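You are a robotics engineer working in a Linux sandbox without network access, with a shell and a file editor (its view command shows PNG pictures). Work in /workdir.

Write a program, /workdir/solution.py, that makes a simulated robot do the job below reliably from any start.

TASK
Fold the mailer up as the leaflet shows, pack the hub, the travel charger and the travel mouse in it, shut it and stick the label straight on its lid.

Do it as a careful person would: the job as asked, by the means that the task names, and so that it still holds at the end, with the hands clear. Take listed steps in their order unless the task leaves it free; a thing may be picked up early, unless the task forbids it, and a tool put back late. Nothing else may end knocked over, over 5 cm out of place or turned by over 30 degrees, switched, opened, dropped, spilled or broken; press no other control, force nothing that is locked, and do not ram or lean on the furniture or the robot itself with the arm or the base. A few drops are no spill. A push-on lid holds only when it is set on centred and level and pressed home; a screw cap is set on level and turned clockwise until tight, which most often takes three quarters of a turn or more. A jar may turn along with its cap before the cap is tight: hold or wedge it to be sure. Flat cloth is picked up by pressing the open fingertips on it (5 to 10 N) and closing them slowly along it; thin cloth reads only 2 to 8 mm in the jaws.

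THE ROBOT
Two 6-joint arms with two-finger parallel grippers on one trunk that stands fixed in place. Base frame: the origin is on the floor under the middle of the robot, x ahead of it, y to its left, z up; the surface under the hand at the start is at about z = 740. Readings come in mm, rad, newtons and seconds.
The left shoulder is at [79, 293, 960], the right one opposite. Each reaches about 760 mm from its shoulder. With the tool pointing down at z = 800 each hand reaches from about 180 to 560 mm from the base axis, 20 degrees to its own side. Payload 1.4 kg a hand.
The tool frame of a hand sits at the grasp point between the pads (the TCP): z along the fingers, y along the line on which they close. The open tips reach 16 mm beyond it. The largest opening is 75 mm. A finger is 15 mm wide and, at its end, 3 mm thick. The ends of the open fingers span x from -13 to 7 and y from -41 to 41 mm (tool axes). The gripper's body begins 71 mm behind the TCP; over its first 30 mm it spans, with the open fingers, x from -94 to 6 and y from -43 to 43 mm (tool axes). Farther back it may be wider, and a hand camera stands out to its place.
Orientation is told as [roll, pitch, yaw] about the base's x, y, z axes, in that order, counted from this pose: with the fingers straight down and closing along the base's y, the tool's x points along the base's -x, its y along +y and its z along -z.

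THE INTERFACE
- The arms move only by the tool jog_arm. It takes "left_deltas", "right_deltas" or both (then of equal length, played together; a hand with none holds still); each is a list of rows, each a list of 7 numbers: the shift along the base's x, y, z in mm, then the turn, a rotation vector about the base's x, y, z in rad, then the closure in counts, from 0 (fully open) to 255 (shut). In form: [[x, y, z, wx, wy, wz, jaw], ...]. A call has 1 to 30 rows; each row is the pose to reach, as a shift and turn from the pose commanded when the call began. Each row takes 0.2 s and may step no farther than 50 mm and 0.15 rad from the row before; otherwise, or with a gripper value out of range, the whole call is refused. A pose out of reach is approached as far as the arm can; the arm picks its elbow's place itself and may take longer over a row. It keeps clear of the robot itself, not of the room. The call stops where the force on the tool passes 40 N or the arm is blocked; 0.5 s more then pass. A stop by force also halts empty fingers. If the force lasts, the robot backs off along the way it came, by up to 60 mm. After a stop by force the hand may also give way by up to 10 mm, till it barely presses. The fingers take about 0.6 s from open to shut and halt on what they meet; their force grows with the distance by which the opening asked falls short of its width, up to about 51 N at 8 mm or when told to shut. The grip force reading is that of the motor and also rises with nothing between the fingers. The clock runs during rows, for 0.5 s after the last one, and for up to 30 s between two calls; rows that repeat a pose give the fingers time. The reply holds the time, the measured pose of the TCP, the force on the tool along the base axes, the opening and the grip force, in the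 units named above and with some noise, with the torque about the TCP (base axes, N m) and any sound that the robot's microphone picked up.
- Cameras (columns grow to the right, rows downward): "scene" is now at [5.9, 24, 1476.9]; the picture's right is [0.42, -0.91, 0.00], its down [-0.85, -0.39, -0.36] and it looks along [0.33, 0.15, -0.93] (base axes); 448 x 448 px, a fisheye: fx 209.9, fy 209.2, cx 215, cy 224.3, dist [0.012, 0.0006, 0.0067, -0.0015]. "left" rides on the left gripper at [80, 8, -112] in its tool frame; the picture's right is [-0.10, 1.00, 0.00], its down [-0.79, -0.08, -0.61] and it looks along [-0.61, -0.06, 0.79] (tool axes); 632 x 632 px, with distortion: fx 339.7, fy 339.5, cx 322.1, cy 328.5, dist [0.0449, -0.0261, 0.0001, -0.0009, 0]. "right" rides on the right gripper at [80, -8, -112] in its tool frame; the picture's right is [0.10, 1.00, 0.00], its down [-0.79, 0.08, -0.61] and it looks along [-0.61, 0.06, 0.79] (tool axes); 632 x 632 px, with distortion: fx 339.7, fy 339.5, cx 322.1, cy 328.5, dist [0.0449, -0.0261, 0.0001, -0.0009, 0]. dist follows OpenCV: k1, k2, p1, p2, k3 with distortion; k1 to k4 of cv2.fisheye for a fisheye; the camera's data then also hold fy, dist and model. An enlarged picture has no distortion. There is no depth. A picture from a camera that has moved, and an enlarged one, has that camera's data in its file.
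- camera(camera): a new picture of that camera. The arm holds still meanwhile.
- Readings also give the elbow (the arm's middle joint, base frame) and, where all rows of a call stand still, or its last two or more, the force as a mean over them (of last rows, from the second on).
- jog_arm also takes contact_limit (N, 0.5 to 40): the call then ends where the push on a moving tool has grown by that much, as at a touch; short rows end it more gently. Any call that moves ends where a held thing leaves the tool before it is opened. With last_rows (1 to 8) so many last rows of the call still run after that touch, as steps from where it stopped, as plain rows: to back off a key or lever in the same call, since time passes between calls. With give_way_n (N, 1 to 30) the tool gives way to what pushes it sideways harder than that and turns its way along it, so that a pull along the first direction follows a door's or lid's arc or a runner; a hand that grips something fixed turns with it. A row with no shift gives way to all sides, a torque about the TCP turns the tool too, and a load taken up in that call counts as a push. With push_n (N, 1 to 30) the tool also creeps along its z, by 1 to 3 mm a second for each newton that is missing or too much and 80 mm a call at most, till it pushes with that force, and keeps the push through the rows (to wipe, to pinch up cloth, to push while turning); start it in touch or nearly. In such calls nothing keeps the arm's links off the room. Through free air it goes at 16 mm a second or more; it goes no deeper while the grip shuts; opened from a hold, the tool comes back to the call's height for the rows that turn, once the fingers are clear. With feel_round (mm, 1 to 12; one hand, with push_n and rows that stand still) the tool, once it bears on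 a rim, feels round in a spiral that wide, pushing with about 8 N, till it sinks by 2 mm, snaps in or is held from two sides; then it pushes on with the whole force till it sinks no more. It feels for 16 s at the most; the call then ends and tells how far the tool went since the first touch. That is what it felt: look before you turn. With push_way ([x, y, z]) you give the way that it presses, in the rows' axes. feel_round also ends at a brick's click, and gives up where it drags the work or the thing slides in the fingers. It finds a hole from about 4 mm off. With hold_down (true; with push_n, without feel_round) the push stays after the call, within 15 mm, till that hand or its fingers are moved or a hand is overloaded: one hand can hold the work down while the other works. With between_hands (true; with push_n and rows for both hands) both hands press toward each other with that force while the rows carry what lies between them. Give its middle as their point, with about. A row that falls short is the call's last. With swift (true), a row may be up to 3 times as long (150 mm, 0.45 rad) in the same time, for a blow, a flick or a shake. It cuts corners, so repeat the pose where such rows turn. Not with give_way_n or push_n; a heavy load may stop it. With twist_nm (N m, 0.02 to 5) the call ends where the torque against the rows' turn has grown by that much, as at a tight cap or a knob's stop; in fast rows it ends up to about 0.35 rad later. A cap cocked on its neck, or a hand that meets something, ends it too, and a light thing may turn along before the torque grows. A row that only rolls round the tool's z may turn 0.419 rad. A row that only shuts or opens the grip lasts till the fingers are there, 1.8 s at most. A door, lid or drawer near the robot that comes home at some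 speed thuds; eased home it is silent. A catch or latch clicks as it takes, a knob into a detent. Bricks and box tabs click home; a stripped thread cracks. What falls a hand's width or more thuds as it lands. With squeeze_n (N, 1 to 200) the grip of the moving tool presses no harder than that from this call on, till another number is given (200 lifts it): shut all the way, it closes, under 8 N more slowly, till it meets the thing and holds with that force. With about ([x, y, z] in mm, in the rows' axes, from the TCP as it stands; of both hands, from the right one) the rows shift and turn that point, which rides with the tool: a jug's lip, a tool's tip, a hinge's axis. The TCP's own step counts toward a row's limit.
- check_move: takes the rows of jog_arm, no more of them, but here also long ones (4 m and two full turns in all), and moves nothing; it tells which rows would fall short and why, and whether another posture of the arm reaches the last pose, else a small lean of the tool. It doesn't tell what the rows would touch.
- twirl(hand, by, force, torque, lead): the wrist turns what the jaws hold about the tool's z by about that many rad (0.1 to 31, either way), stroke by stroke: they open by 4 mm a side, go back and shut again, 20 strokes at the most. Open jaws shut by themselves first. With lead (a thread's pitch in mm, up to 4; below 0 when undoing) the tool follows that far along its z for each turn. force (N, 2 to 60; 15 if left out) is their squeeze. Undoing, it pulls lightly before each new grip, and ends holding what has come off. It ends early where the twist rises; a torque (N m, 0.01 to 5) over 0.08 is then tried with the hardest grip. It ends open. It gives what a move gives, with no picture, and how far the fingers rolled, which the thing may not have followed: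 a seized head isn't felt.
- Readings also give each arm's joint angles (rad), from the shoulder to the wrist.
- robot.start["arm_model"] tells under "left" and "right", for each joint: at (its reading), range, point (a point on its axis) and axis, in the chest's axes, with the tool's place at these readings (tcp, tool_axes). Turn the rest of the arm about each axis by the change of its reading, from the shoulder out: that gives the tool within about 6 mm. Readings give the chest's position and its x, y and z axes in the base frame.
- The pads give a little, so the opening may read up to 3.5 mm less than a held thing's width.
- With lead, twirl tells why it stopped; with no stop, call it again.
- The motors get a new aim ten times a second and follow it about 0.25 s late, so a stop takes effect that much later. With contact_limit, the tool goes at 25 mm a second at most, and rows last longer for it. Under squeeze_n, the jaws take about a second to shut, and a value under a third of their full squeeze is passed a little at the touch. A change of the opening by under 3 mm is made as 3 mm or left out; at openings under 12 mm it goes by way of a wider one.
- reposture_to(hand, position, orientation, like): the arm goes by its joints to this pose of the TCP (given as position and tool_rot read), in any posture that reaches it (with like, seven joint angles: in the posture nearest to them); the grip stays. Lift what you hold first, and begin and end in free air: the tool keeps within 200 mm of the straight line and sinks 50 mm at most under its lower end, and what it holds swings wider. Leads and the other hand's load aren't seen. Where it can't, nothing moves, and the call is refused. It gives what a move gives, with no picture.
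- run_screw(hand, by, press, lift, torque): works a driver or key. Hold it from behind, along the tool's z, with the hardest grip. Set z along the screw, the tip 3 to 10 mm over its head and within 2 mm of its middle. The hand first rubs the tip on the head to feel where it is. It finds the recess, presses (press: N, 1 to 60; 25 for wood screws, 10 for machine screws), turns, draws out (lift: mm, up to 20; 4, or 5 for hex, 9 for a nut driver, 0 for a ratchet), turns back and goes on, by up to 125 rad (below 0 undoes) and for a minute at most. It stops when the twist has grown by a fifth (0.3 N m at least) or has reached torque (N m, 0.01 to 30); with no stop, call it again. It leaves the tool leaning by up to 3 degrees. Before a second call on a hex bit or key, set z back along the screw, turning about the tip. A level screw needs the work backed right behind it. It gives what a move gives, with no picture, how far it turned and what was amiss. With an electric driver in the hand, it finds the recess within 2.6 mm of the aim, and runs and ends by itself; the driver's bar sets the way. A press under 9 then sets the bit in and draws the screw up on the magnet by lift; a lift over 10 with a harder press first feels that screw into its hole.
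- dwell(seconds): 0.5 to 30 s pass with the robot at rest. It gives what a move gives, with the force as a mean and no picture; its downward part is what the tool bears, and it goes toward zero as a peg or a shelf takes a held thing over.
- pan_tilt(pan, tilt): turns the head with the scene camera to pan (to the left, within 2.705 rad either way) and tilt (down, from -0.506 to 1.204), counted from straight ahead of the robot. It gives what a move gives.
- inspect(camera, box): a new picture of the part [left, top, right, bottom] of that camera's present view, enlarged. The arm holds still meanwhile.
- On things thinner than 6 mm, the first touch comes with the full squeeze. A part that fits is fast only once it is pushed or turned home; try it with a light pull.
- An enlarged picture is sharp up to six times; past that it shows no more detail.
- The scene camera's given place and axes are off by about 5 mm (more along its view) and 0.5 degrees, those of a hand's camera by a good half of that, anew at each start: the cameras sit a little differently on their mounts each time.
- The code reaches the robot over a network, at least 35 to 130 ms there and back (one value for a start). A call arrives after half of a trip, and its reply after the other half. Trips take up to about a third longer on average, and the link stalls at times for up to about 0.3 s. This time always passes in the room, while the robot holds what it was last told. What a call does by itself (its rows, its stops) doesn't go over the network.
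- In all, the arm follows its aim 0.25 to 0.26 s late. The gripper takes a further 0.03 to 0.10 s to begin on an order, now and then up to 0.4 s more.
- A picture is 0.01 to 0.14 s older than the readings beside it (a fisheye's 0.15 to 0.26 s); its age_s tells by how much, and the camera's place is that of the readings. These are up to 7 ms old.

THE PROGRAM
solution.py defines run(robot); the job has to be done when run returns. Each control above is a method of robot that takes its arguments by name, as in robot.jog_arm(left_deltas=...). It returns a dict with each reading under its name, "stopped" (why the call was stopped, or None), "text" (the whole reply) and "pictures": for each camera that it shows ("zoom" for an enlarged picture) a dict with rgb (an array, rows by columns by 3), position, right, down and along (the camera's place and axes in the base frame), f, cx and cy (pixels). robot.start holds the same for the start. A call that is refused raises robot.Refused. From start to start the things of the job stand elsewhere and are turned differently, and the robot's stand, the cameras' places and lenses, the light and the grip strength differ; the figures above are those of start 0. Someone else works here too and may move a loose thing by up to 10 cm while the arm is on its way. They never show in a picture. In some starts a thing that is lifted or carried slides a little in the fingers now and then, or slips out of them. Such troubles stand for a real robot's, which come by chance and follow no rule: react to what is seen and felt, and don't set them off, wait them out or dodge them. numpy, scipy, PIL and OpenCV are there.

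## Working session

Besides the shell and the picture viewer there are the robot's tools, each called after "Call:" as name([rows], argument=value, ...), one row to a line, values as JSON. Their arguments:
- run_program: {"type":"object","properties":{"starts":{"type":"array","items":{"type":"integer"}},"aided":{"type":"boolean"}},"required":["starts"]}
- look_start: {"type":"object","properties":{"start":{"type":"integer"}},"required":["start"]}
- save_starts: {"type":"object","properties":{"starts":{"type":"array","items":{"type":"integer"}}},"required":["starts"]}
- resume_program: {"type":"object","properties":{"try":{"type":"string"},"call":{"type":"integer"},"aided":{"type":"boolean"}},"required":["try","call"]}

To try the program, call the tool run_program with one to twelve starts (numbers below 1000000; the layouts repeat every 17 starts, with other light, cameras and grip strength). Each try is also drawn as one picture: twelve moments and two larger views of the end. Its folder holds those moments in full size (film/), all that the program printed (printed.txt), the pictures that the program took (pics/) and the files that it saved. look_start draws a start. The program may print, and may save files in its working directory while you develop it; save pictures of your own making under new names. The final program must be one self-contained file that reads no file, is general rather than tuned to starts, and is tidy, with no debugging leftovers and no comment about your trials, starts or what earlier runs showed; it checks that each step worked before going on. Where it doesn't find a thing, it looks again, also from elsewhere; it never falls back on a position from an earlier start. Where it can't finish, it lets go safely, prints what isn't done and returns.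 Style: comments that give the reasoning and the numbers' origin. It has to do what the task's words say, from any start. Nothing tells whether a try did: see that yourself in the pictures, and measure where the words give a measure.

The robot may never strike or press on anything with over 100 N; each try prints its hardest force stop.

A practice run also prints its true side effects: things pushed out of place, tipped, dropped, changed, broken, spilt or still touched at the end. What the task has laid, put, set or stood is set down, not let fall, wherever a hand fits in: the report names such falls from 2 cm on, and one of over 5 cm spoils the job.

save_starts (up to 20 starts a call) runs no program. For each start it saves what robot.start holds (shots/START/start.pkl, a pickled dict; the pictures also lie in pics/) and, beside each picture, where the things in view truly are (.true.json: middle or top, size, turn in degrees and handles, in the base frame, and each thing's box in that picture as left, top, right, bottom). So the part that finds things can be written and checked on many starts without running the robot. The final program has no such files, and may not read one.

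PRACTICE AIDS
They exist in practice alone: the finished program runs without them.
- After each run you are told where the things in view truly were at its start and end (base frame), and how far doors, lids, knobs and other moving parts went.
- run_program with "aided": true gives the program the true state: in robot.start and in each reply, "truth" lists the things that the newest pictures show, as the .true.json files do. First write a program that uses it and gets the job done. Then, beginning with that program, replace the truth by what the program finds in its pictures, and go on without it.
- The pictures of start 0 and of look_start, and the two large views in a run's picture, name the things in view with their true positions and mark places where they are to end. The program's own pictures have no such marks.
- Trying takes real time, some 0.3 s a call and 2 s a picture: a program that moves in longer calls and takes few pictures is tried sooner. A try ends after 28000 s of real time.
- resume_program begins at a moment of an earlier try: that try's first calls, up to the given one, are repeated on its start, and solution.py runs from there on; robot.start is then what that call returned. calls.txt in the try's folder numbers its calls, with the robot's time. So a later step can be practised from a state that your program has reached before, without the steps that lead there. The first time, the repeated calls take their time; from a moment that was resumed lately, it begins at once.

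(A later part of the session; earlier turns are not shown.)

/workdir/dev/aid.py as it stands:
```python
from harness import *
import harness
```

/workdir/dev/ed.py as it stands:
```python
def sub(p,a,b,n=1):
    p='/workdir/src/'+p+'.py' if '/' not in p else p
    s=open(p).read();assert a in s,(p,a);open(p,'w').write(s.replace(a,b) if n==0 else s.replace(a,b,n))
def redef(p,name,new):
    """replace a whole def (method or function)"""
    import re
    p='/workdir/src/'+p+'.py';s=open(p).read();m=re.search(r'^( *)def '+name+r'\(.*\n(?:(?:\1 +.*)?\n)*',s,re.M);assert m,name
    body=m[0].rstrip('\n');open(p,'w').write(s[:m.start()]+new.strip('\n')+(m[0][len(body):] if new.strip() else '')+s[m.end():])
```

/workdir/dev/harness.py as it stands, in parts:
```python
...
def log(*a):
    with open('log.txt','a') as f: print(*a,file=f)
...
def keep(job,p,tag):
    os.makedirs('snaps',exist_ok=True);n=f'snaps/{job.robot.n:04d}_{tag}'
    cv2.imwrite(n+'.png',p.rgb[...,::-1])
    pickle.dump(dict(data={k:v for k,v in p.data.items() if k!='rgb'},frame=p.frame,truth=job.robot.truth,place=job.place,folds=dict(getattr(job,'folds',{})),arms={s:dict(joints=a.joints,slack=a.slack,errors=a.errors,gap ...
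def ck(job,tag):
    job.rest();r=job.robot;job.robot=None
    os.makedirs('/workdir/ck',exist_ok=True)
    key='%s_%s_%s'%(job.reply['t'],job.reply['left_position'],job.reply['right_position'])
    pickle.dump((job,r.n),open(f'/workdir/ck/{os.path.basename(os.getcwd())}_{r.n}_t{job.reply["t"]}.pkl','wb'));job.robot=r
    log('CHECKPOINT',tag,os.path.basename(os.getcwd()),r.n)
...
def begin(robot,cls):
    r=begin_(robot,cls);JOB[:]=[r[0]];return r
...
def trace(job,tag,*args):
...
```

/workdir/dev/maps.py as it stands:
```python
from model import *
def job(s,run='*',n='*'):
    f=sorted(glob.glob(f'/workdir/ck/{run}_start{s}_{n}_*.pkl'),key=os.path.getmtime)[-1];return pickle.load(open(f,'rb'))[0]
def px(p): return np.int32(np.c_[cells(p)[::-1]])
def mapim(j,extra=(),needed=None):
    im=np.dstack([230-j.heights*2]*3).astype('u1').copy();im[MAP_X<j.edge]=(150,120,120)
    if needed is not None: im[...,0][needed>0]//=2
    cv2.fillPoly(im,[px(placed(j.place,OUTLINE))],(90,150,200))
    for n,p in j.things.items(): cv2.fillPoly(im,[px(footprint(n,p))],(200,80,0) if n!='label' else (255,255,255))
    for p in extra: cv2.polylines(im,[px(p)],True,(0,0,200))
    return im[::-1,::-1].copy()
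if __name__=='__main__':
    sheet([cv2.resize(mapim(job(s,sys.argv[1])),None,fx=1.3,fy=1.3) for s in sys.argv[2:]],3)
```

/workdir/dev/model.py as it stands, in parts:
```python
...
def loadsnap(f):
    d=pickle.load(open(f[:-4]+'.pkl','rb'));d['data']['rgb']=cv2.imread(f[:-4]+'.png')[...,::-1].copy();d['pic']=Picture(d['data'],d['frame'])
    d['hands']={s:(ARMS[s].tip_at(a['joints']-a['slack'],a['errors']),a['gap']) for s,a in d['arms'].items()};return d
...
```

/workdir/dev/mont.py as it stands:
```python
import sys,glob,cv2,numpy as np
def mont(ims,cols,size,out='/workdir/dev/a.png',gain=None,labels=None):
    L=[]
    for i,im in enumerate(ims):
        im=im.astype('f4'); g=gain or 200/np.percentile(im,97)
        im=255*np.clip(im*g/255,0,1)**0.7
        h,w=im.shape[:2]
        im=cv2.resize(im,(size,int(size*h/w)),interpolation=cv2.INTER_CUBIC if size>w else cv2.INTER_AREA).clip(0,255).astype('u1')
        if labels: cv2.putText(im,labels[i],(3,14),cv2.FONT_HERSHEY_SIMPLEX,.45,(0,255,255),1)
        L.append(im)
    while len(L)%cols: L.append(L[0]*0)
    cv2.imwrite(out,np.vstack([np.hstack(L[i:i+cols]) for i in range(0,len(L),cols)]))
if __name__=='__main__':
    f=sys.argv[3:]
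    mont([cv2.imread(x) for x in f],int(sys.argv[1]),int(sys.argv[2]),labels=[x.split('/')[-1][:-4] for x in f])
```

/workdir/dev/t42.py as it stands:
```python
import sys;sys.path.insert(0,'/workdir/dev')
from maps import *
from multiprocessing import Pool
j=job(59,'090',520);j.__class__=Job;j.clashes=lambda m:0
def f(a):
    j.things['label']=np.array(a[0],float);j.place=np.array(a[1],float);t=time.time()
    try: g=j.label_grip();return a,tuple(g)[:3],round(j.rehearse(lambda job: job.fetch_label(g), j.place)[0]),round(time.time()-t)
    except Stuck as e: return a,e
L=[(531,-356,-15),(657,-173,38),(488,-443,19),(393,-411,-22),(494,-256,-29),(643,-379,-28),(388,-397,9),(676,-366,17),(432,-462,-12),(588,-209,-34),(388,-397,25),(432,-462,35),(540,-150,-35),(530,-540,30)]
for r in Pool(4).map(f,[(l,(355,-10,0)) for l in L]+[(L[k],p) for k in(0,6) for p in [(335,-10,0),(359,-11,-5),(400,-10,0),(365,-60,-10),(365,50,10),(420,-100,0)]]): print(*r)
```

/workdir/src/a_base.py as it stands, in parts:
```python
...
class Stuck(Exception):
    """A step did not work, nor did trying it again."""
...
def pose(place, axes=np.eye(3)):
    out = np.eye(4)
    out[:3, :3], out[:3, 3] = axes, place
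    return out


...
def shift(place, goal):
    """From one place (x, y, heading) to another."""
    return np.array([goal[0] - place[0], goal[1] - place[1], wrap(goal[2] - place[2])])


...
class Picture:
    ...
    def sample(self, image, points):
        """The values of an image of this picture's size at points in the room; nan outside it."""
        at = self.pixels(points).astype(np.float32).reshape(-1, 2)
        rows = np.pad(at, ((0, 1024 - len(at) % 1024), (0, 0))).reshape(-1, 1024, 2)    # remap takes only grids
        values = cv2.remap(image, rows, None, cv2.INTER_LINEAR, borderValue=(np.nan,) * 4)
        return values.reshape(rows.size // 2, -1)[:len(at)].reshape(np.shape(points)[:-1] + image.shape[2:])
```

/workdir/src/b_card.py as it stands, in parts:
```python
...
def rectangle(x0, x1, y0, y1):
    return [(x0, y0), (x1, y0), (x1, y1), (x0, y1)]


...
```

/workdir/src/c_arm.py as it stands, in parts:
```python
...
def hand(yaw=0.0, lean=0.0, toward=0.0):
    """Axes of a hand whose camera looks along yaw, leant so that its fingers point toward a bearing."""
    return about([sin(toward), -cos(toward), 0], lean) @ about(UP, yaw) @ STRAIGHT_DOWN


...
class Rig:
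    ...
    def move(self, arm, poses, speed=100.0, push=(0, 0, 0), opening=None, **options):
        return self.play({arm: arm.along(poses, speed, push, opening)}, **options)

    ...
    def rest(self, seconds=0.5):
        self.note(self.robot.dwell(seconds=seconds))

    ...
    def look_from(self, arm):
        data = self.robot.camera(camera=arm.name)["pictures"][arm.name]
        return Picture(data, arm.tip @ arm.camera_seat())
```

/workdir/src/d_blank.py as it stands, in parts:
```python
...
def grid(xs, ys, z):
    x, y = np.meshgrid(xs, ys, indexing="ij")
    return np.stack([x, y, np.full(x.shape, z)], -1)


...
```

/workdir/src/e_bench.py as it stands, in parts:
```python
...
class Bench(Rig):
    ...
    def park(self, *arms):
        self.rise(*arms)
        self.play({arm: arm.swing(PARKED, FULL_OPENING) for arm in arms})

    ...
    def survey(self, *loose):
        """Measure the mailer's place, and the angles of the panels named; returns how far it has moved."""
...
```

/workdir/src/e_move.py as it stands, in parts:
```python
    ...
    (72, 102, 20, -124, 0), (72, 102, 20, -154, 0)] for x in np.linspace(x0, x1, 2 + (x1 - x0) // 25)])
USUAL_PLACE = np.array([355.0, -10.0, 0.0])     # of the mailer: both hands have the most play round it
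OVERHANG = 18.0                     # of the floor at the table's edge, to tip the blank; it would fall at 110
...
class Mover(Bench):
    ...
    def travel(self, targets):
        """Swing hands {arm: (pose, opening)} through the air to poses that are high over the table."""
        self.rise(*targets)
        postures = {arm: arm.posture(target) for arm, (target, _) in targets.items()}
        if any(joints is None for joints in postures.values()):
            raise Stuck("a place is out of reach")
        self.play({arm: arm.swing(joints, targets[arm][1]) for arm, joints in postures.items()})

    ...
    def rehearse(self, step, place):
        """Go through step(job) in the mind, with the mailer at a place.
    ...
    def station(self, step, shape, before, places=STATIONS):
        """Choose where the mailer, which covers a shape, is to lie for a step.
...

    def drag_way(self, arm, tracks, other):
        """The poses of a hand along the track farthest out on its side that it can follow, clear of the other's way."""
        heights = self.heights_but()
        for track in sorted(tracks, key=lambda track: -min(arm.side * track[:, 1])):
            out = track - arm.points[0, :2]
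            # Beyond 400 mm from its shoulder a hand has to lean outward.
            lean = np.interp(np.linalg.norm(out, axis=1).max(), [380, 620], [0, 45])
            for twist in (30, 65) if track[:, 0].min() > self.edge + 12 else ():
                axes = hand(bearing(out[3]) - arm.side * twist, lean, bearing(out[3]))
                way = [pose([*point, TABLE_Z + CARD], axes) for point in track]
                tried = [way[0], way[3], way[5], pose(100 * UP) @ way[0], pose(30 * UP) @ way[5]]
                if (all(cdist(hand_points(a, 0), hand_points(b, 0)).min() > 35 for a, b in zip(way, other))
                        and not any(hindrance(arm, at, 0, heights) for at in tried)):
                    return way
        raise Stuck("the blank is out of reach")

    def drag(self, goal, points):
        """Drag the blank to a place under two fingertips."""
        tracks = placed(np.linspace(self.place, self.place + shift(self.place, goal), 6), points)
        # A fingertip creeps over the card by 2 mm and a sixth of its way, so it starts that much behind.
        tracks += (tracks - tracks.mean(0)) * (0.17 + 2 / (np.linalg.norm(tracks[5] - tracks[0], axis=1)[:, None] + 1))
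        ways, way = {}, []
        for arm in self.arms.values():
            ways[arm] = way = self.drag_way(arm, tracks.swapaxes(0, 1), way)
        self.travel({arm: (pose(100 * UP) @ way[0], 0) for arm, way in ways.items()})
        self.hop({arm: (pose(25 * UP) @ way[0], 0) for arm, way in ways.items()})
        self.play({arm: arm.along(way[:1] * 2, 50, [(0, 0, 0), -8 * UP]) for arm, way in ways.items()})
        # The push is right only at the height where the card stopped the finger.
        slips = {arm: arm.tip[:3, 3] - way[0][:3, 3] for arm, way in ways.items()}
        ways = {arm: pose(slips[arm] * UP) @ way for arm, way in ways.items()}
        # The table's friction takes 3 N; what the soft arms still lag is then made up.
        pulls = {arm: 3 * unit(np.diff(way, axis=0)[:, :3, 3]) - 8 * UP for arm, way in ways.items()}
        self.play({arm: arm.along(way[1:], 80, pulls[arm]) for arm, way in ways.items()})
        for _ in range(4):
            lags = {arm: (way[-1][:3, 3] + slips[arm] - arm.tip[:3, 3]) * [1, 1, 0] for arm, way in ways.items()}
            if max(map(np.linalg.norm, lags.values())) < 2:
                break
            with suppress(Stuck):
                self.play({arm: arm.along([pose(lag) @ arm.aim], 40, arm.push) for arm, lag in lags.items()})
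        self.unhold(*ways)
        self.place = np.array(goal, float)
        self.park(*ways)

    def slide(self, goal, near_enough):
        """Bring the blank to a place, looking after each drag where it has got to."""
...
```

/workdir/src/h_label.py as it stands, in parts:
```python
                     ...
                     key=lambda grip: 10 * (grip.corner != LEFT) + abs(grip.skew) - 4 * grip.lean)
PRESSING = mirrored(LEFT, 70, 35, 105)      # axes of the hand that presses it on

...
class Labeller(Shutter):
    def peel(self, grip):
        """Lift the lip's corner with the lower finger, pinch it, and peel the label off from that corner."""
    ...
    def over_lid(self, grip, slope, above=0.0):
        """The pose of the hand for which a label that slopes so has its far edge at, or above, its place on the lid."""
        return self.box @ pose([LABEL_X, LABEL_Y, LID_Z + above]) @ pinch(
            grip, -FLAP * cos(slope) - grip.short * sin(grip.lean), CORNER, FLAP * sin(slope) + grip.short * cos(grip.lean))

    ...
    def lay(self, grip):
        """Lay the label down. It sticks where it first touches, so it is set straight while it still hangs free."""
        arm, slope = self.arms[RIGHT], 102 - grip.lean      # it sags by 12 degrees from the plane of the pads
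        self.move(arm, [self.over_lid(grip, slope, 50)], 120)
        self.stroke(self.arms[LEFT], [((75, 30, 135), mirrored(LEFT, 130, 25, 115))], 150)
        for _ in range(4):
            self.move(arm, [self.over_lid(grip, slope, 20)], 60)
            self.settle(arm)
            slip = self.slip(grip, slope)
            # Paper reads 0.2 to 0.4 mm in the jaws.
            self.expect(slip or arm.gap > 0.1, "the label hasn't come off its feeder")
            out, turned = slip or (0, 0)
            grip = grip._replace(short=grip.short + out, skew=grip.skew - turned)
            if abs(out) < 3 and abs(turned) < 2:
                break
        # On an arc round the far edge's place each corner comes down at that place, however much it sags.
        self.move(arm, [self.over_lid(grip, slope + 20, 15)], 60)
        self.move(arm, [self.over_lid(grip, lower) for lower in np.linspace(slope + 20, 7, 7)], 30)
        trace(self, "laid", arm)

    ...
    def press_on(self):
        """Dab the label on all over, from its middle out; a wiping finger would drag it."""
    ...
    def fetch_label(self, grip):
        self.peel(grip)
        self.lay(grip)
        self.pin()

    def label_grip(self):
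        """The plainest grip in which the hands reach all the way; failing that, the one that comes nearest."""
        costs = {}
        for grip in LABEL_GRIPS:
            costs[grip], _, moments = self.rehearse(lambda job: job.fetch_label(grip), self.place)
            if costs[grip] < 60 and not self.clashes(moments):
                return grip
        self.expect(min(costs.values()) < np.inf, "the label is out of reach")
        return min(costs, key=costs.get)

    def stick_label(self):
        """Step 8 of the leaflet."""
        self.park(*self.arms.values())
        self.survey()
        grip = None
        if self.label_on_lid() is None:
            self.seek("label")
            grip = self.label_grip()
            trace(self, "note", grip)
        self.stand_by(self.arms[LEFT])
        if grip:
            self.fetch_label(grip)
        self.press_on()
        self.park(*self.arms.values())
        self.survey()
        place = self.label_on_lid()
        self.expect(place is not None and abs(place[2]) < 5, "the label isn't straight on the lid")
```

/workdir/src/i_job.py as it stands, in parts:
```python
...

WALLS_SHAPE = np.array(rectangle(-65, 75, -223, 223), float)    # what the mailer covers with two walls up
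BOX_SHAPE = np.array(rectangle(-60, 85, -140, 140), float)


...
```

```bash
cd /workdir && cat > dev/p1.py <<'E'
import sys;sys.path.insert(0,'/workdir/dev')
from ed import *
redef('h_label','label_grip','''
    def label_grip(self):
        """The plainest grip in which the label can be peeled and laid, and where the box has to stand for it."""
        for grip in LABEL_GRIPS:
            with suppress(Stuck):
                if self.rehearse(lambda job: job.peel(grip), self.place)[0] < 60:
                    cost, place, _ = self.station(lambda job: job.fetch_label(grip), BOX_SHAPE, self.place,
                                                  np.r_[[self.place], LABEL_STATIONS])
                    if cost < 300:
                        return grip, place
        raise Stuck("the label is out of reach")

    def turn_box(self, goal):
        """Drag the shut box to a place by its lid."""
        for _ in range(3):
            if np.any(abs(shift(self.place, goal)) > [10, 12, 4]):
                self.drag(goal, np.array([(0, 75), (0, -75)]), LID_Z)
                self.survey()
''')
sub('h_label','''            grip = self.label_grip()
            trace(self, "note", grip)
''','''            grip, place = self.label_grip()
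            trace(self, "note", grip, place)
            self.turn_box(place)
''')
sub('h_label','''PRESSING = mirrored''','''LABEL_STATIONS = np.mgrid[355:416:20, -50:71:40, 0:46:15].reshape(3, -1).T.astype(float)
PRESSING = mirrored''')
sub('e_move','def drag_way(self, arm, tracks, other):','def drag_way(self, arm, tracks, top, other):')
sub('e_move','way = [pose([*point, TABLE_Z + CARD], axes) for point in track]','way = [pose([*point, TABLE_Z + top], axes) for point in track]')
sub('e_move','''    def drag(self, goal, points):
        """Drag the blank to a place under two fingertips."""''','''    def drag(self, goal, points, top=CARD):
        """Drag the mailer to a place under two fingertips, which press on two of the points."""''')
sub('e_move','self.drag_way(arm, tracks.swapaxes(0, 1), way)','self.drag_way(arm, tracks.swapaxes(0, 1), top, way)')
sub('e_move','raise Stuck("the blank is out of reach")','raise Stuck("the mailer is out of reach")')
sub('i_job','''BOX_SHAPE = np.array(rectangle(-60, 85, -140, 140), float)
''','')
sub('i_job','''WALLS_SHAPE = np.array(rectangle(-65, 75, -223, 223), float)    # what the mailer covers with two walls up

''','')
sub('e_move','''USUAL_PLACE = ''','''WALLS_SHAPE = np.array(rectangle(-65, 75, -223, 223), float)    # what the mailer covers with two walls up
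BOX_SHAPE = np.array(rectangle(-60, 85, -140, 140), float)      # and with all four
USUAL_PLACE = ''')
sub('/workdir/dev/t42.py',"g=j.label_grip();return a,tuple(g)[:3],round(j.rehearse(lambda job: job.fetch_label(g), j.place)[0]),round(time.time()-t)",
"g,p=j.label_grip();return a,tuple(g)[:3],p,round(j.rehearse(lambda job: job.fetch_label(g), p)[0]),0 if np.all(p==j.place) else j.rehearse(lambda job: job.turn_box(p), j.place)[0],round(time.time()-t)")
sub('/workdir/dev/t42.py',"(530,-540,30)]","(530,-540,30),(510,-460,40),(390,-410,40),(640,-420,40)]")
sub('/workdir/dev/t42.py',"Pool(4)","Pool(2)")
E
python3 dev/p1.py;OMP_NUM_THREADS=1 python3 dev/t42.py; grep -n "def heights_but" -A8 src/e_bench.py; grep -n "def locate" -A14 src/e_bench.py
```

```text
((531, -356, -15), (355, -10, 0)) (1, 0, 55) [355. -10.   0.] 0 0 1
((657, -173, 38), (355, -10, 0)) (1, 0, 55) [355. -10.   0.] 0 0 1
((488, -443, 19), (355, -10, 0)) (-1, 0, 55) [375. -50.  15.] 6 inf 2
((393, -411, -22), (355, -10, 0)) (1, 0, 55) [375.  30.  15.] 0 inf 1
((494, -256, -29), (355, -10, 0)) (1, 0, 55) [355. -10.   0.] 0 0 1
((643, -379, -28), (355, -10, 0)) (1, 0, 55) [355. -10.   0.] 0 0 1
((388, -397, 9), (355, -10, 0)) (-1, 0, 55) [395. -10.  45.] 0 inf 3
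((676, -366, 17), (355, -10, 0)) (1, 0, 55) [355. -10.   0.] 0 0 1
((432, -462, -12), (355, -10, 0)) (1, 0, 55) [375. -10.  30.] 0 inf 1
((588, -209, -34), (355, -10, 0)) (1, 0, 55) [355. -10.   0.] 0 0 1
((388, -397, 25), (355, -10, 0)) (-1, 0, 55) [375. -10.  45.] 0 inf 3
((432, -462, 35), (355, -10, 0)) (-1, 0, 55) [355. -50.  30.] 0 inf 2
((540, -150, -35), (355, -10, 0)) (1, 0, 55) [355. -10.   0.] 0 0 1
((530, -540, 30), (355, -10, 0)) (-1, 0, 55) [355. -10.  30.] 0 inf 2
((510, -460, 40), (355, -10, 0)) (-1, 0, 55) [375. -50.  15.] 6 inf 1
((390, -410, 40), (355, -10, 0)) (-1, 0, 55) [355. -10.  45.] 0 inf 3
((640, -420, 40), (355, -10, 0)) (-1, -15, 55) [355. -10.  30.] 0 inf 3
((531, -356, -15), (335, -10, 0)) (1, 0, 55) [335. -10.   0.] 0 0 1
((531, -356, -15), (359, -11, -5)) (1, 0, 55) [359. -11.  -5.] 0 0 1
((531, -356, -15), (400, -10, 0)) (1, 0, 55) [355. -10.   0.] 0 inf 1
((531, -356, -15), (365, -60, -10)) (1, 0, 55) [355. -10.   0.] 0 inf 1
((531, -356, -15), (365, 50, 10)) (1, 0, 55) [355. -10.   0.] 0 inf 1
((531, -356, -15), (420, -100, 0)) (1, 0, 55) [355. -10.   0.] 0 inf 1
((388, -397, 9), (335, -10, 0)) (-1, 0, 55) [395. -10.  45.] 0 inf 3
((388, -397, 9), (359, -11, -5)) (-1, 0, 55) [395. -10.  45.] 0 inf 3
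((388, -397, 9), (400, -10, 0)) (-1, 0, 55) [395. -10.  45.] 0 inf 3
((388, -397, 9), (365, -60, -10)) (-1, 0, 55) [395. -10.  45.] 0 inf 3
((388, -397, 9), (365, 50, 10)) (-1, 0, 55) [395. -10.  45.] 0 inf 3
((388, -397, 9), (420, -100, 0)) (-1, 0, 55) [395. -10.  45.] 0 inf 3
186:    def heights_but(self, name=None):
187-        """The map of heights with the goods in it but one, a little widened."""
188-        heights = self.heights
189-        for other in set(GOODS) & set(self.things) - {name}:
190-            heights = np.maximum(heights, (GOODS_HEIGHT + 5) * patch(footprint(other, self.things[other])))
191-        return cv2.dilate(heights, disc(4))
192-
193-    def locate(self):
194-        """Look for the mailer in the shape that it has by now; returns how far it has moved."""
193:    def locate(self):
194-        """Look for the mailer in the shape that it has by now; returns how far it has moved."""
195-        if not self.folds:
196-            return self.find_blank()
197-        if self.folds["back"] < 75:
198-            return self.survey(*(name for name in ("floor", "back") if name in self.folds))
199-        unlatched = [("outer", side) for side in SIDES if 0 < self.folds.get(("inner", side), 0) < 90]
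200-        return self.survey("lid", *unlatched)
201-
202-    def survey(self, *loose):
203-        """Measure the mailer's place, and the angles of the panels named; returns how far it has moved."""
204-        before, folds = self.place, self.folds
205-        for margin in (40, 160, 40, 40):
206-            frames = panel_frames(self.box, folds)
207-            corners = np.concatenate([carry(frames[name], np.pad(PANELS[name][3], ((0, 0), (0, 1)))) for name in PANELS])
```

```bash
cd /workdir && grep -n "def rise" -A22 src/e_bench.py; cat > dev/p1.py <<'E'
import sys;sys.path.insert(0,'/workdir/dev')
from ed import *
sub('h_label','''self.station(lambda job: job.fetch_label(grip), BOX_SHAPE, self.place,
                                                  np.r_''','''self.station(lambda job: (job.lay(grip), job.pin(), job.press_on()), BOX_SHAPE,
                                                  self.place, np.r_''')
redef('h_label','fetch_label','')
sub('h_label','''            self.fetch_label(grip)
''','''            self.peel(grip)
            self.lay(grip)
            self.pin()
''')
sub('h_label','self.move(arm, [self.over_lid(grip, slope, 50)], 120)','self.travel({arm: (self.over_lid(grip, slope, 70), 0)})')
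sub('/workdir/dev/t42.py',"job.fetch_label(g)","(job.peel(g),job.lay(g),job.pin())")
E
python3 dev/p1.py; cat > dev/t43.py <<'E'
import sys;sys.path.insert(0,'/workdir/dev')
from maps import *
j=job(59,'090',520);j.__class__=Job;j.clashes=lambda m:0
def f(job):
    try: job.turn_box(np.array([375,-50,15.]))
    except Stuck as e:
        import traceback;traceback.print_exc();raise
print(j.things,j.rehearse(f,j.place)[0])
E
python3 dev/t43.py 2>&1 | tail -8
```

```text
36:    def rise(self, *arms, height=100.0):
37-        """Lift hands over the things on the table; those that are far out come nearer as they rise."""
38-        plans = {}
39-        for arm in arms:
40-            lack, way = TABLE_Z + height - arm.aim[2, 3], (arm.points[0] - arm.aim[:3, 3]) * [1, 1, 0]
41-            for nearer in (0, 0.4, 1) if lack > 5 else ():
42-                target = pose(lack * (UP + nearer * unit(way))) @ arm.aim
43-                if arm.solve(target, arm.goal)[1] < 1:
44-                    plans[arm] = arm.along([target], 180)
45-                    break
46-        if plans:
47-            self.play(plans)
48-
49-    def overview(self):
50-        return self.look(grid(MAP_X[[15, -1]], MAP_Y[[15, -5]], TABLE_Z).reshape(-1, 3))
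51-
52-    def look_at_blank(self):
53-        return self.look(carry(self.box, np.c_[OUTLINE * 1.1, np.zeros(len(OUTLINE))]))
54-
55-    def gauge_head(self):
56-        """Find the blank, and correct the head camera's height and tilt so that it lies flat on the table."""
57-        self.place, seen = spot_blank(self.overview())
58-        if seen < 0.6:
    ~~~~~~~~~^^^^^^^^^^^^^^^^^^^^^^^^^^^^^^^^^^^^^^^^^^^^
  File "/workdir/src/e_move.py", line 232, in drag
    ways[arm] = way = self.drag_way(arm, tracks.swapaxes(0, 1), top, way)
                      ~~~~~~~~~~~~~^^^^^^^^^^^^^^^^^^^^^^^^^^^^^^^^^^^^^^
  File "/workdir/src/e_move.py", line 223, in drag_way
    raise Stuck("the mailer is out of reach")
harness.Stuck: the mailer is out of reach
{'label': array([ 388.9, -401.5,    9.5])} inf
```

```bash
cd /workdir && grep -v "of reach" runs/090_start63/log.txt | grep -vE "CHECK|seek|sight" | cut -c1-170 | sed -n 3,24p; grep "of reach" runs/090_start63/log.txt | cut -c1-170| sed -E 's/hand out of reach, approached as far as the arm can://' | head -8; grep -n "def prise" -B22 -A32 src/f_fold.py
```

```text
[100] note -1 1 (511.00,[185.5 -10.    0. ]) (60.00,[355. -20.   0.]) (73.00,[365. -20.  -5.]) (23.00,[365. -20.  -5.]) (74.00,[345.   0.   0.])
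[109] gripped: box 415,-124,741 h-15 B~0 F~-0 | l off [ 1.9 -2.   0.7] F [-1  0  2] g54.3
[133] gripped: box 415,-124,741 h-15 B~0 F~-0 | r off [-1.1  0.2  0.8] F [0 0 0] g43.7
[159] gripped: box 415,-124,741 h-15 B~0 F~-0 | l off [1.4 0.5 0.3] F [0 0 0] g33.4
--- 2 opening the blank [179] t=215.0
[192] dragged [300.9 -69.5  -8.4] [185.5 -10.    0. ]
[220] dragged [194.4 -13.3  -3. ] [185.5 -10.    0. ]
[241] dragged [194.5  -8.   -1.9] [185.5 -10.    0. ]
[267] dragged [194.5  -8.   -1.9] [185.5 -10.    0. ]
[287] dragged [194.4  -6.6  -2.1] [185.5 -10.    0. ]
[301] dragged [194.8  -6.8  -2.1] [185.5 -10.    0. ]
[322] dragged [194.3  -6.9  -2.1] [185.5 -10.    0. ]
[351] dragged [194.3  -7.   -2.1] [185.5 -10.    0. ]
[354] trouble the blank doesn't slide to its place: box 197,-9,742 h-3 B~0 | l off [-2.1 -1.3 -0.8] F [-3 -2 -1] g74.9 | r off [-1.1  0.5 -2.3] F [0 0 0] g74.9
[374] dragged [192.6 -92.9 -32.9] [185.5 -10.    0. ]
[394] dragged [194.6  -5.5  -1.2] [185.5 -10.    0. ]
[408] dragged [213.4  -3.8  -8.1] [185.5 -10.    0. ]
[433] dragged [194.7  -7.4  -3.1] [185.5 -10.    0. ]
[455] dragged [194.5  -7.6  -2.7] [185.5 -10.    0. ]
[511] dragged [194.8  -6.8  -2.6] [185.5 -10.    0. ]
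[551] dragged [194.5  -6.8  -2.3] [185.5 -10.    0. ]
[554] trouble the blank doesn't slide to its place: box 198,-9,742 h-3 B~0 | l off [ 0.4  2.9 -1.9] F [-1 -1 -1] g74.9 | r off [-2.1  0.9 -2.3] F [ 0  0 -2] g74.9
   # 199 left  row 1 (row 1: the arm would meet the robot's body; short by 4.0 mm and 0.0 rad)
   # 201 left  row 2 (row 2: the arm would meet the robot's body; short by 13.0 mm and 0.035 rad)
   # 203 left  row 2 (row 2: the arm would meet the robot's body; short by 25.0 mm and 0.087 rad)
   # 205 left  row 4 (row 4: the arm would meet the robot's body; short by 6.0 mm and 0.0 rad)
   # 207 left  row 1 (row 1: the arm would meet the robot's body; short by 12.0 mm and 0.017 rad)
   # 209 left  row 1 (row 1: the arm would meet the robot's body; short by 20.0 mm and 0.035 rad)
   # 211 left  row 1 (row 1: the arm would meet the robot's body; short by 26.0 mm and 0.052 rad)
   # 213 left  row 2 (row 2: the arm would meet the robot's body; short by 7.0 mm and 0.0 rad)
40-        return self.move(arm, self.fingers(way, axes, steps), speed, np.asarray(push, float) @ self.box[:3, :3].T, [step[2] for step in steps], **options)
41-
42-    def stroke(self, arm, steps, speed=100.0, push=(0, 0, 0)):
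43-        """Lead the shut fingers' ends through steps (place, axes)."""
44-        return self.move(arm, [self.spot(*step) for step in steps], speed, np.asarray(push, float) @ self.box[:3, :3].T, 0)
45-
46-    def reach_under(self, arm):
47-        place, axes = under_tuck(arm.side, 14, 0, -22)
48-        self.stroke(arm, [((0, arm.side * 150, 150), mirrored(arm.side, 20, 30, 70)), (place + [-10, arm.side * 25, 80], axes),
49-                          (place, axes), under_tuck(arm.side, 14, 0)], 170)
50-
51-    def lever(self, arm):
52-        """How far beyond the table's edge the robot's plate lets a fingertip press on the blank, and the pose for that."""
53-        lean, toward = (np.interp(self.edge, [160, 195], ends) for ends in ((48, 38), (168, 145)))
54-        joints = arm.posture(pose([self.edge + 20, self.place[1], TABLE_Z], mirrored(arm.side, 85, lean, toward)))
55-        for beyond in range(30, 3, -1):
56-            target = pose([self.edge - beyond, self.place[1] + arm.side * 60, TABLE_Z + CARD], mirrored(arm.side, 85, lean, toward))
57-            joints = arm.solve(target, arm.goal if joints is None else joints)[0]
58-            if off_plate(arm.asked(joints, np.zeros(3)), 0) > 3:
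59-                break
60-        return beyond, target
61-
62:    def prise(self, side):
63-        """Tip the blank over the table's edge, put a finger under its raised end, and bend the back crease with that."""
64-        arm, holder, outward = self.arms[side], self.arms[-side], np.interp(self.place[0], [250, 330], [5, 17])
65-        axes = mirrored(side, -outward, 52, 90 - outward)
66-
67-        def under(back, lid=0.0, inboard=25.0):
68-            # The jaws stay open: on the lower finger's pad the card doesn't slide off sideways.
69-            place = folded("tuck", [234, side * (TUCK_Y - inboard), -22], {"back": back, "lid": lid})
70-            return self.spot(place, axes, (0, side * FULL_OPENING / 2, 0))
71-        # A tilt of one in four is enough; at one in two the blank slides. A short lever is pressed
72-        # harder, and the blank then comes to rest against the underside of the hand.
73-        beyond, lever = self.lever(holder)
74-        lever = pose(-beyond / 4 * UP) @ lever
75-        self.stand_by(holder, arm)
76-        self.hop({holder: (pose([40, 0, 28]) @ lever, 0)}, 45)
77-        self.move(holder, [pose([5, 0, 6 + beyond / 4]) @ lever], 60)
78-        self.move(holder, [lever] * 2, 30, [(0, 0, 0), -np.interp(beyond, [8, 25], [18, 1.5]) * UP])
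79-        trace(self, "tipped", holder)
80-        self.move(arm, [pose(80 * UP) @ under(15, 0, -45), under(15, 0, -20), under(15)], 150, opening=FULL_OPENING)
81-        trace(self, "under", arm)
82-        self.move(holder, [lever, pose([10, 0, 15]) @ lever, pose([45, 0, 45]) @ lever], 50)
83-        self.hold(holder, (22, -side * 40), mirrored(-side, 90, 30, np.interp(self.edge, [150, 250], [125, 95])), 14, 45)
84-        self.move(arm, [under(30, 3), under(44, 8)], 120)
85-        self.rest(2)
86-        trace(self, "prised", arm)
87-        self.folds = {"floor": 0, "back": 18, "lid": 6}
88-        self.survey("back")
89-        bent, self.folds = self.folds["back"] >= 18, {"floor": 4, "back": 14}
90-        self.move(arm, [under(28, 2), under(12), under(12, 0, -40)], 120)
91-        self.unhold(holder)
92-        self.expect(bent, "the back crease didn't bend")
93-
94-    def crease_front(self, arm):
```

```bash
cd /workdir && ls runs/090_start63/snaps | grep -E "trouble|exc" | grep png; python3 dev/mont.py 3 520 runs/090_start63/snaps/035[234]_trouble*.png; grep -E "tipped|under|prised|note|dragged" runs/08[6-9]_start12/log.txt | cut -c1-200
```

```text
0352_trouble.png
0353_trouble_l.png
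0354_trouble_r.png
0552_trouble.png
0553_trouble_l.png
0554_trouble_r.png
0756_exc.png
0757_exc_l.png
0758_exc_r.png
```

View /workdir/dev/a.png

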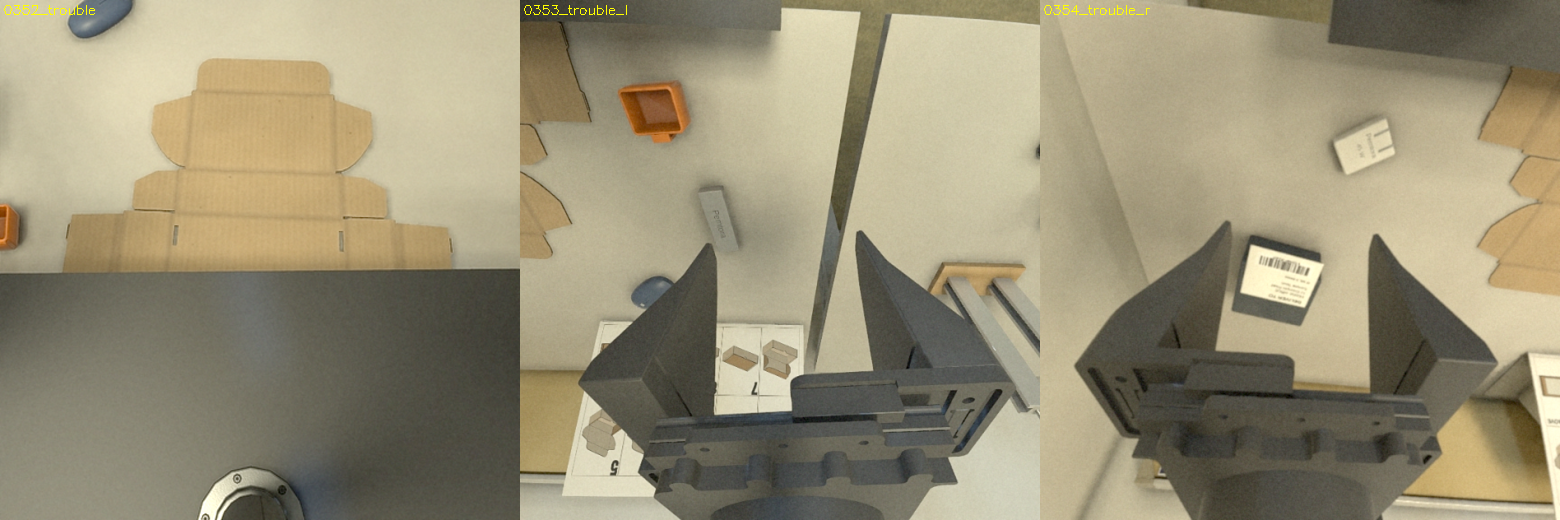

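```bash
cd /workdir && sed -n 1,25p dev/model.py; grep -n "def measure_edge" -A20 src/e_bench.py; cat > dev/t44.py <<'E'
import sys;sys.path.insert(0,'/workdir/dev')
from model import *
ims=[]
for n in ('0353_trouble_l','0354_trouble_r'):
    p=loadsnap('/workdir/runs/090_start63/snaps/'+n)[0]
    g=grid(np.arange(400,-50,-1.),np.arange(800,-800,-1.),TABLE_Z)
    im=np.nan_to_num(p.sample(p.rgb.astype('f4'),g)).astype('u1')[...,::-1].copy()
    for x in(100,150,200): cv2.line(im,(0,400-x),(40,400-x),(0,0,255));cv2.line(im,(1560,400-x),(1600,400-x),(0,0,255))
    ims.append(im)
cv2.imwrite('/workdir/dev/a.png',np.hstack([ims[0][:,:800],ims[1][:,800:]]))
E
python3 dev/t44.py
```

```text
"""design-time geometry: hand shape, clearances, drawings"""
import sys;sys.path.insert(0,'/workdir/dev')
from harness import *
from scipy.spatial import ConvexHull,cKDTree
import functools
def boxv(x0,x1,y0,y1,z0,z1): return np.array([[x,y,z] for x in(x0,x1) for y in(y0,y1) for z in(z0,z1)],float)
def cyl(c,r,z0,z1): return np.array([[c[0]+r*cos(a),c[1]+r*sin(a),z] for a in range(0,360,30) for z in(z0,z1)])
SECT=[(0,-5,3),(-26,-30,9.5),(-47,-52,19),(-66,-93,24),(-82,-93,24)]
def finger(s):
    return [np.array([[x,s*y,z] for z,x0,t in (a,b) for x in(x0,6) for y in(0,t)],float) for a,b in zip(SECT,SECT[1:])]
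def body(side):
    return {'rail':boxv(-82,-3,-43,43,-102,-82),'motor':cyl((-44,0),30,-165,-100),'plug':boxv(-92,-70,-12,12,-135,-108),'cam':boxv(72,102,8*side-12,8*side+12,-154,-124),
            'stalk':np.r_[boxv(-20,-19,-4,4,-135,-125),boxv(75,76,8*side-4,8*side+4,-144,-134)],'j6':cyl((-44,0),34,-235,-165)}
def surf(v,d):
    h=ConvexHull(v);o=[v]
    for t in h.simplices:
        a,b,c=v[t];n=int(max(np.linalg.norm(b-a),np.linalg.norm(c-a),np.linalg.norm(c-b))/d)+1
        i,k=np.mgrid[:n+1,:n+1];m=i+k<=n;o.append(a+np.outer(i[m],b-a)/n+np.outer(k[m],c-a)/n)
    p=np.vstack(o);return p[np.unique((p/(d*.7)).round(),axis=0,return_index=True)[1]]
FP={s:np.vstack([surf(v,d) for v,d in zip(finger(s),(1.5,2.5,3,4))]) for s in(1,-1)}
BP={s:{k:surf(v,5) for k,v in body(s).items()} for s in(1,-1)}
def pieces(side,P,gap):
    return [carry(P,v+[0,s*gap/2,0]) for s in(1,-1) for v in finger(s)]+[carry(P,v) for v in body(side).values()]
def clouds(side,P,gap):
    return {**{'f+' if s>0 else 'f-':carry(P,FP[s]+[0,s*gap/2,0]) for s in(1,-1)},**{k:carry(P,v) for k,v in BP[side].items()}}
126:    def measure_edge(self):
127-        """The robot's own plate hides a near edge from the head, so the hand that will work there looks."""
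128-        arm = self.arms[RIGHT]
129-        for y in (-150, -250, -50):
130-            plan = arm.swing(arm.posture(pose([330, y, TABLE_Z + 130], hand(80, 10, 0))), FULL_OPENING)
131-            self.play({arm: plan + plan[-1:] * 3})
132-            self.edge = find_edge(self.look_from(arm))
133-            if self.edge is not None:
134-                return self.park(arm)
135-        raise Stuck("the table's edge can't be found")
136-
137-    def tiles(self):
138-        return [self.look(grid([x - 150, x + 150], [y - 170, y + 170], TABLE_Z).reshape(-1, 3))
139-                for x in (330, 600) for y in (390, 130, -130, -420)]
140-
141-    def seek(self, name, pictures=None):
142-        """Find a thing anywhere on the table. Parked arms hide its ends, so they then swing farther out."""
143-        best = (0.0, None)
144-        for swung in (0.0, -0.6, 0.4):
145-            if swung or pictures is None:
146-                self.rise(*self.arms.values())Traceback (most recent call last):
  File "/workdir/dev/t44.py", line 5, in <module>
    p=loadsnap('/workdir/runs/090_start63/snaps/'+n)[0]
      ~~~~~~~~^^^^^^^^^^^^^^^^^^^^^^^^^^^^^^^^^^^^^^
  File "/workdir/dev/model.py", line 79, in loadsnap
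    d=pickle.load(open(f[:-4]+'.pkl','rb'));d['data']['rgb']=cv2.imread(f[:-4]+'.png')[...,::-1].copy();d['pic']=Picture(d['data'],d['frame'])
                  ~~~~^^^^^^^^^^^^^^^^^^^^
FileNotFoundError: [Errno 2] No such file or directory: '/workdir/runs/090_start63/snaps/0353_troub.pkl'
```

View /workdir/dev/a.png

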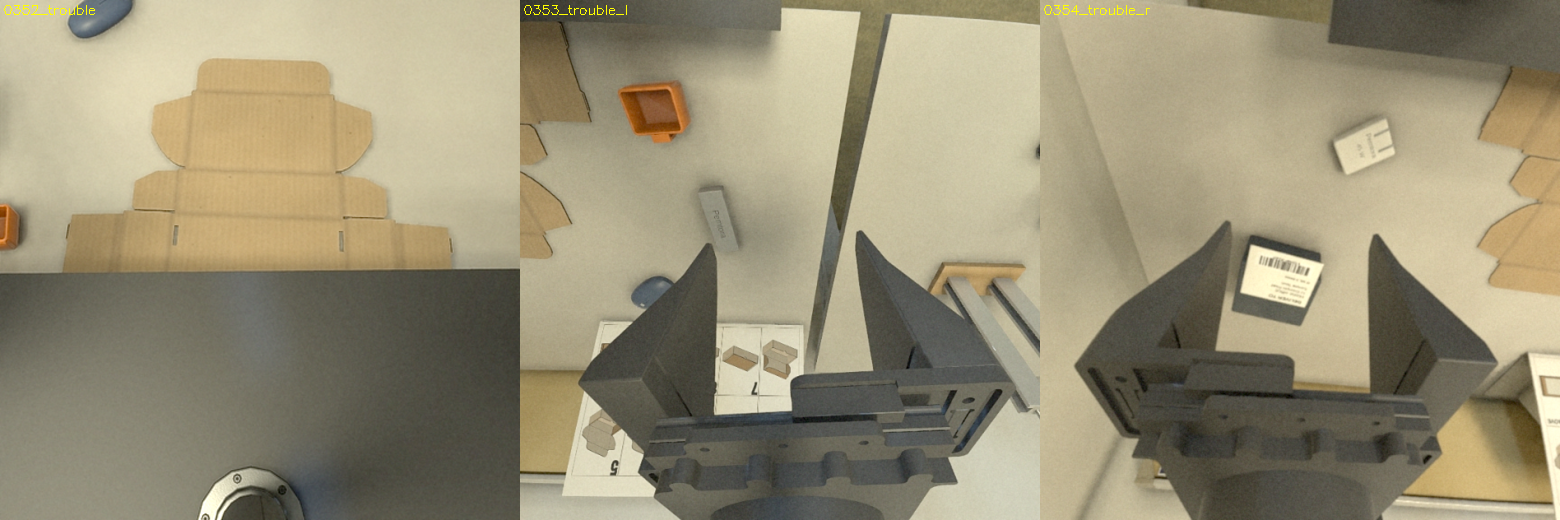

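View /workdir/runs/090_start63/film.png

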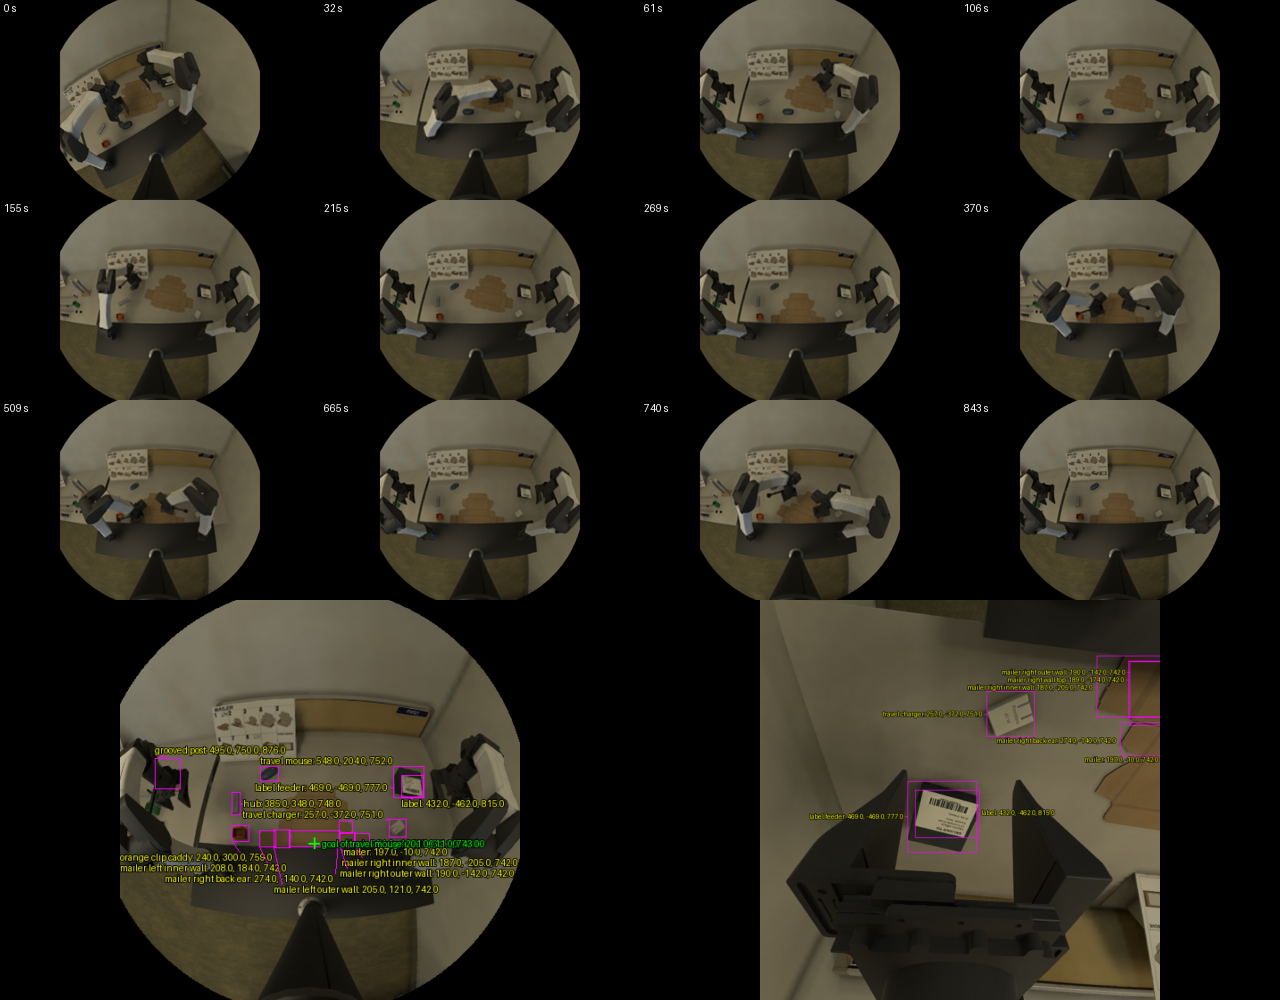

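```bash
cd /workdir && cat > solution.py <<'E'
import sys;sys.path.insert(0,'/workdir/dev')
from aid import *
@safe
def run(robot):
    self,_=begin(robot,Job)
    self.slide(np.array([199.,-10,0]),[5,12,2])
    arm=self.arms[RIGHT]
    for k,(p,ax) in enumerate([([260,-150,TABLE_Z+25],hand(150,40,150)),([250,-260,TABLE_Z+25],hand(120,35,130)),([330,-150,TABLE_Z+130],hand(80,10,0))]):
        try:
            self.travel({arm:(pose([0,0,90])@pose(p,ax),75)});self.move(arm,[pose(p,ax)]);self.rest();keep(self,self.look_from(arm),f'under{k}')
        except Stuck as e: log(e)
    self.park(arm)
    ck(self,'brink')
E
```

```text
(no output)
```

Call:
resume_program(try="090_start63", call=179, aided=true)

```text
start 63: the program ran to its end; ended at 275 s after 41 calls; force stops 0; side effects: none; picture: runs/094_start63/film.png
truly, at the start (base frame, mm): mailer middle [415.0, -124.0, 741.0], turned -105.0 degrees; hub middle [381.0, 288.0, 748.0], turned -59.0 degrees; mailer inside top [419.0, -125.0, 743.0], turned -105.0 degrees; travel charger middle [250.0, -357.0, 751.0], turned 58.0 degrees; travel mouse middle [288.0, 62.0, 752.0], turned 178.0 degrees; label middle [432.0, -462.0, 815.0], turned -102.0 degrees; mailer right outer wall middle [382.0, -252.0, 741.0], turned to -0.0 degrees (shut 90.0, open 0.0); mailer right wall top middle [373.0, -283.0, 741.0], turned to 0.0 degrees (shut 90.0, open 0.0); mailer right inner wall middle [365.0, -313.0, 741.0], turned to 0.0 degrees (shut 90.0, open 0.0); mailer right front ear middle [303.0, -224.0, 741.0], turned to -0.0 degrees (shut 90.0, open 0.0); mailer left front ear middle [366.0, 18.0, 741.0], turned to -0.0 degrees (shut 90.0, open 0.0); mailer right back ear middle [464.0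, -267.0, 741.0], turned to 0.0 degrees (shut 90.0, open 0.0); mailer front wall middle [333.0, -103.0, 741.0], turned to 0.0 degrees (shut 90.0, open 0.0); mailer back wall middle [498.0, -146.0, 741.0], turned to -0.0 degrees (shut 90.0, open 0.0); mailer left outer wall middle [449.0, 3.0, 741.0], turned to -0.0 degrees (shut 90.0, open 0.0); mailer left wall top middle [457.0, 34.0, 741.0], turned to 0.0 degrees (shut 90.0, open 0.0)
truly, at the end (base frame, mm): mailer middle [204.0, -21.0, 742.0], turned -91.0 degrees; hub middle [385.0, 348.0, 748.0], turned 9.0 degrees; mailer inside top [208.0, -21.0, 743.0], turned -91.0 degrees; travel charger middle [257.0, -372.0, 751.0], turned 30.0 degrees; travel mouse middle [548.0, 204.0, 752.0], turned -140.0 degrees; label middle [432.0, -462.0, 815.0], turned -102.0 degrees; orange clip caddy middle [240.0, 300.0, 759.0], turned -84.0 degrees; label feeder middle [469.0, -469.0, 777.0], turned -102.0 degrees; mailer right inner wall middle [202.0, -216.0, 742.0], turned to 0.1 degrees (shut 90.0, open 0.0); mailer right wall top middle [202.0, -185.0, 742.0], turned to -0.0 degrees (shut 90.0, open 0.0); mailer left inner wall middle [207.0, 174.0, 741.0], turned to 0.1 degrees (shut 90.0, open 0.0); mailer right outer wall middle [202.0, -153.0, 742.0], turned to 0.0 degrees (shut 90.0, open 0.0); mailer right back ear middle [286.0, -147.0, 742.0], turned to 0.0 degrees (shut 90.0, open 0.0); mailer left wall top middle [207.0, 143.0, 742.0], turned to -0.1 degrees (shut 90.0, open 0.0); mailer right front ear middle [119.0, -144.0, 742.0], turned to 0.0 degrees (shut 90.0, open 0.0); mailer right lid wing middle [372.0, -136.0, 742.0], turned to 0.0 degrees (shut 90.0, open 0.0)
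truly, parts that move: mailer right outer wall turns from 90 (shut) to 0 (open) degrees: -0 at the start, -0 to -0 on the way, 0 at the end; mailer right wall top turns from 90 (shut) to 0 (open) degrees: 0 at the start, -0.2 to 0 on the way, -0 at the end; mailer right inner wall turns from 90 (shut) to 0 (open) degrees: 0 at the start, 0 to 0.2 on the way, 0.1 at the end; mailer right front ear turns from 90 (shut) to 0 (open) degrees: -0 at the start, -0 to -0 on the way, 0 at the end; mailer left front ear turns from 90 (shut) to 0 (open) degrees: -0 at the start, -0 to -0 on the way, 0 at the end; mailer right back ear turns from 90 (shut) to 0 (open) degrees: 0 at the start, 0 to 0 on the way, 0 at the end; mailer front wall turns from 90 (shut) to 0 (open) degrees: 0 at the start, 0 to 0 on the way, 0 at the end; mailer back wall turns from 90 (shut) to 0 (open) degrees: -0 at the start, -0 to -0 on the way, -0 at the end
```

```bash
cd /workdir && cut -c1-150 runs/094_start63/log.txt | uniq | head -14; python3 dev/mont.py 3 530 runs/094_start63/snaps/*under*.png
```

```text
RESUMED /workdir/ck/090_start63_179_t215.0.pkl 215.0
[193] dragged [307.6 -69.8  -8. ] [199. -10.   0.]
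   # 198 left hand out of reach, approached as far as the arm can: row 4 (row 4: the arm would meet the robot's body; short by 8.0 mm and 0.0 rad)
   # 200 left hand out of reach, approached as far as the arm can: row 2 (row 2: the arm would meet the robot's body; short by 21.0 mm and 0.07 rad)
   # 202 left hand out of reach, approached as far as the arm can: row 2 (row 2: the arm would meet the robot's body; short by 32.0 mm and 0.105 rad)
   # 205 left hand out of reach, approached as far as the arm can: row 3 (row 3: the arm would meet the robot's body; short by 7.0 mm and 0.0 rad)
   # 207 left hand out of reach, approached as far as the arm can: row 1 (row 1: the arm would meet the robot's body; short by 17.0 mm and 0.035 rad)
   # 209 left hand out of reach, approached as far as the arm can: row 1 (row 1: the arm would meet the robot's body; short by 21.0 mm and 0.052 rad)
[214] dragged [201.3 -18.6  -0.3] [199. -10.   0.]
a place is out of reach
CHECKPOINT brink 094_start63 220
```

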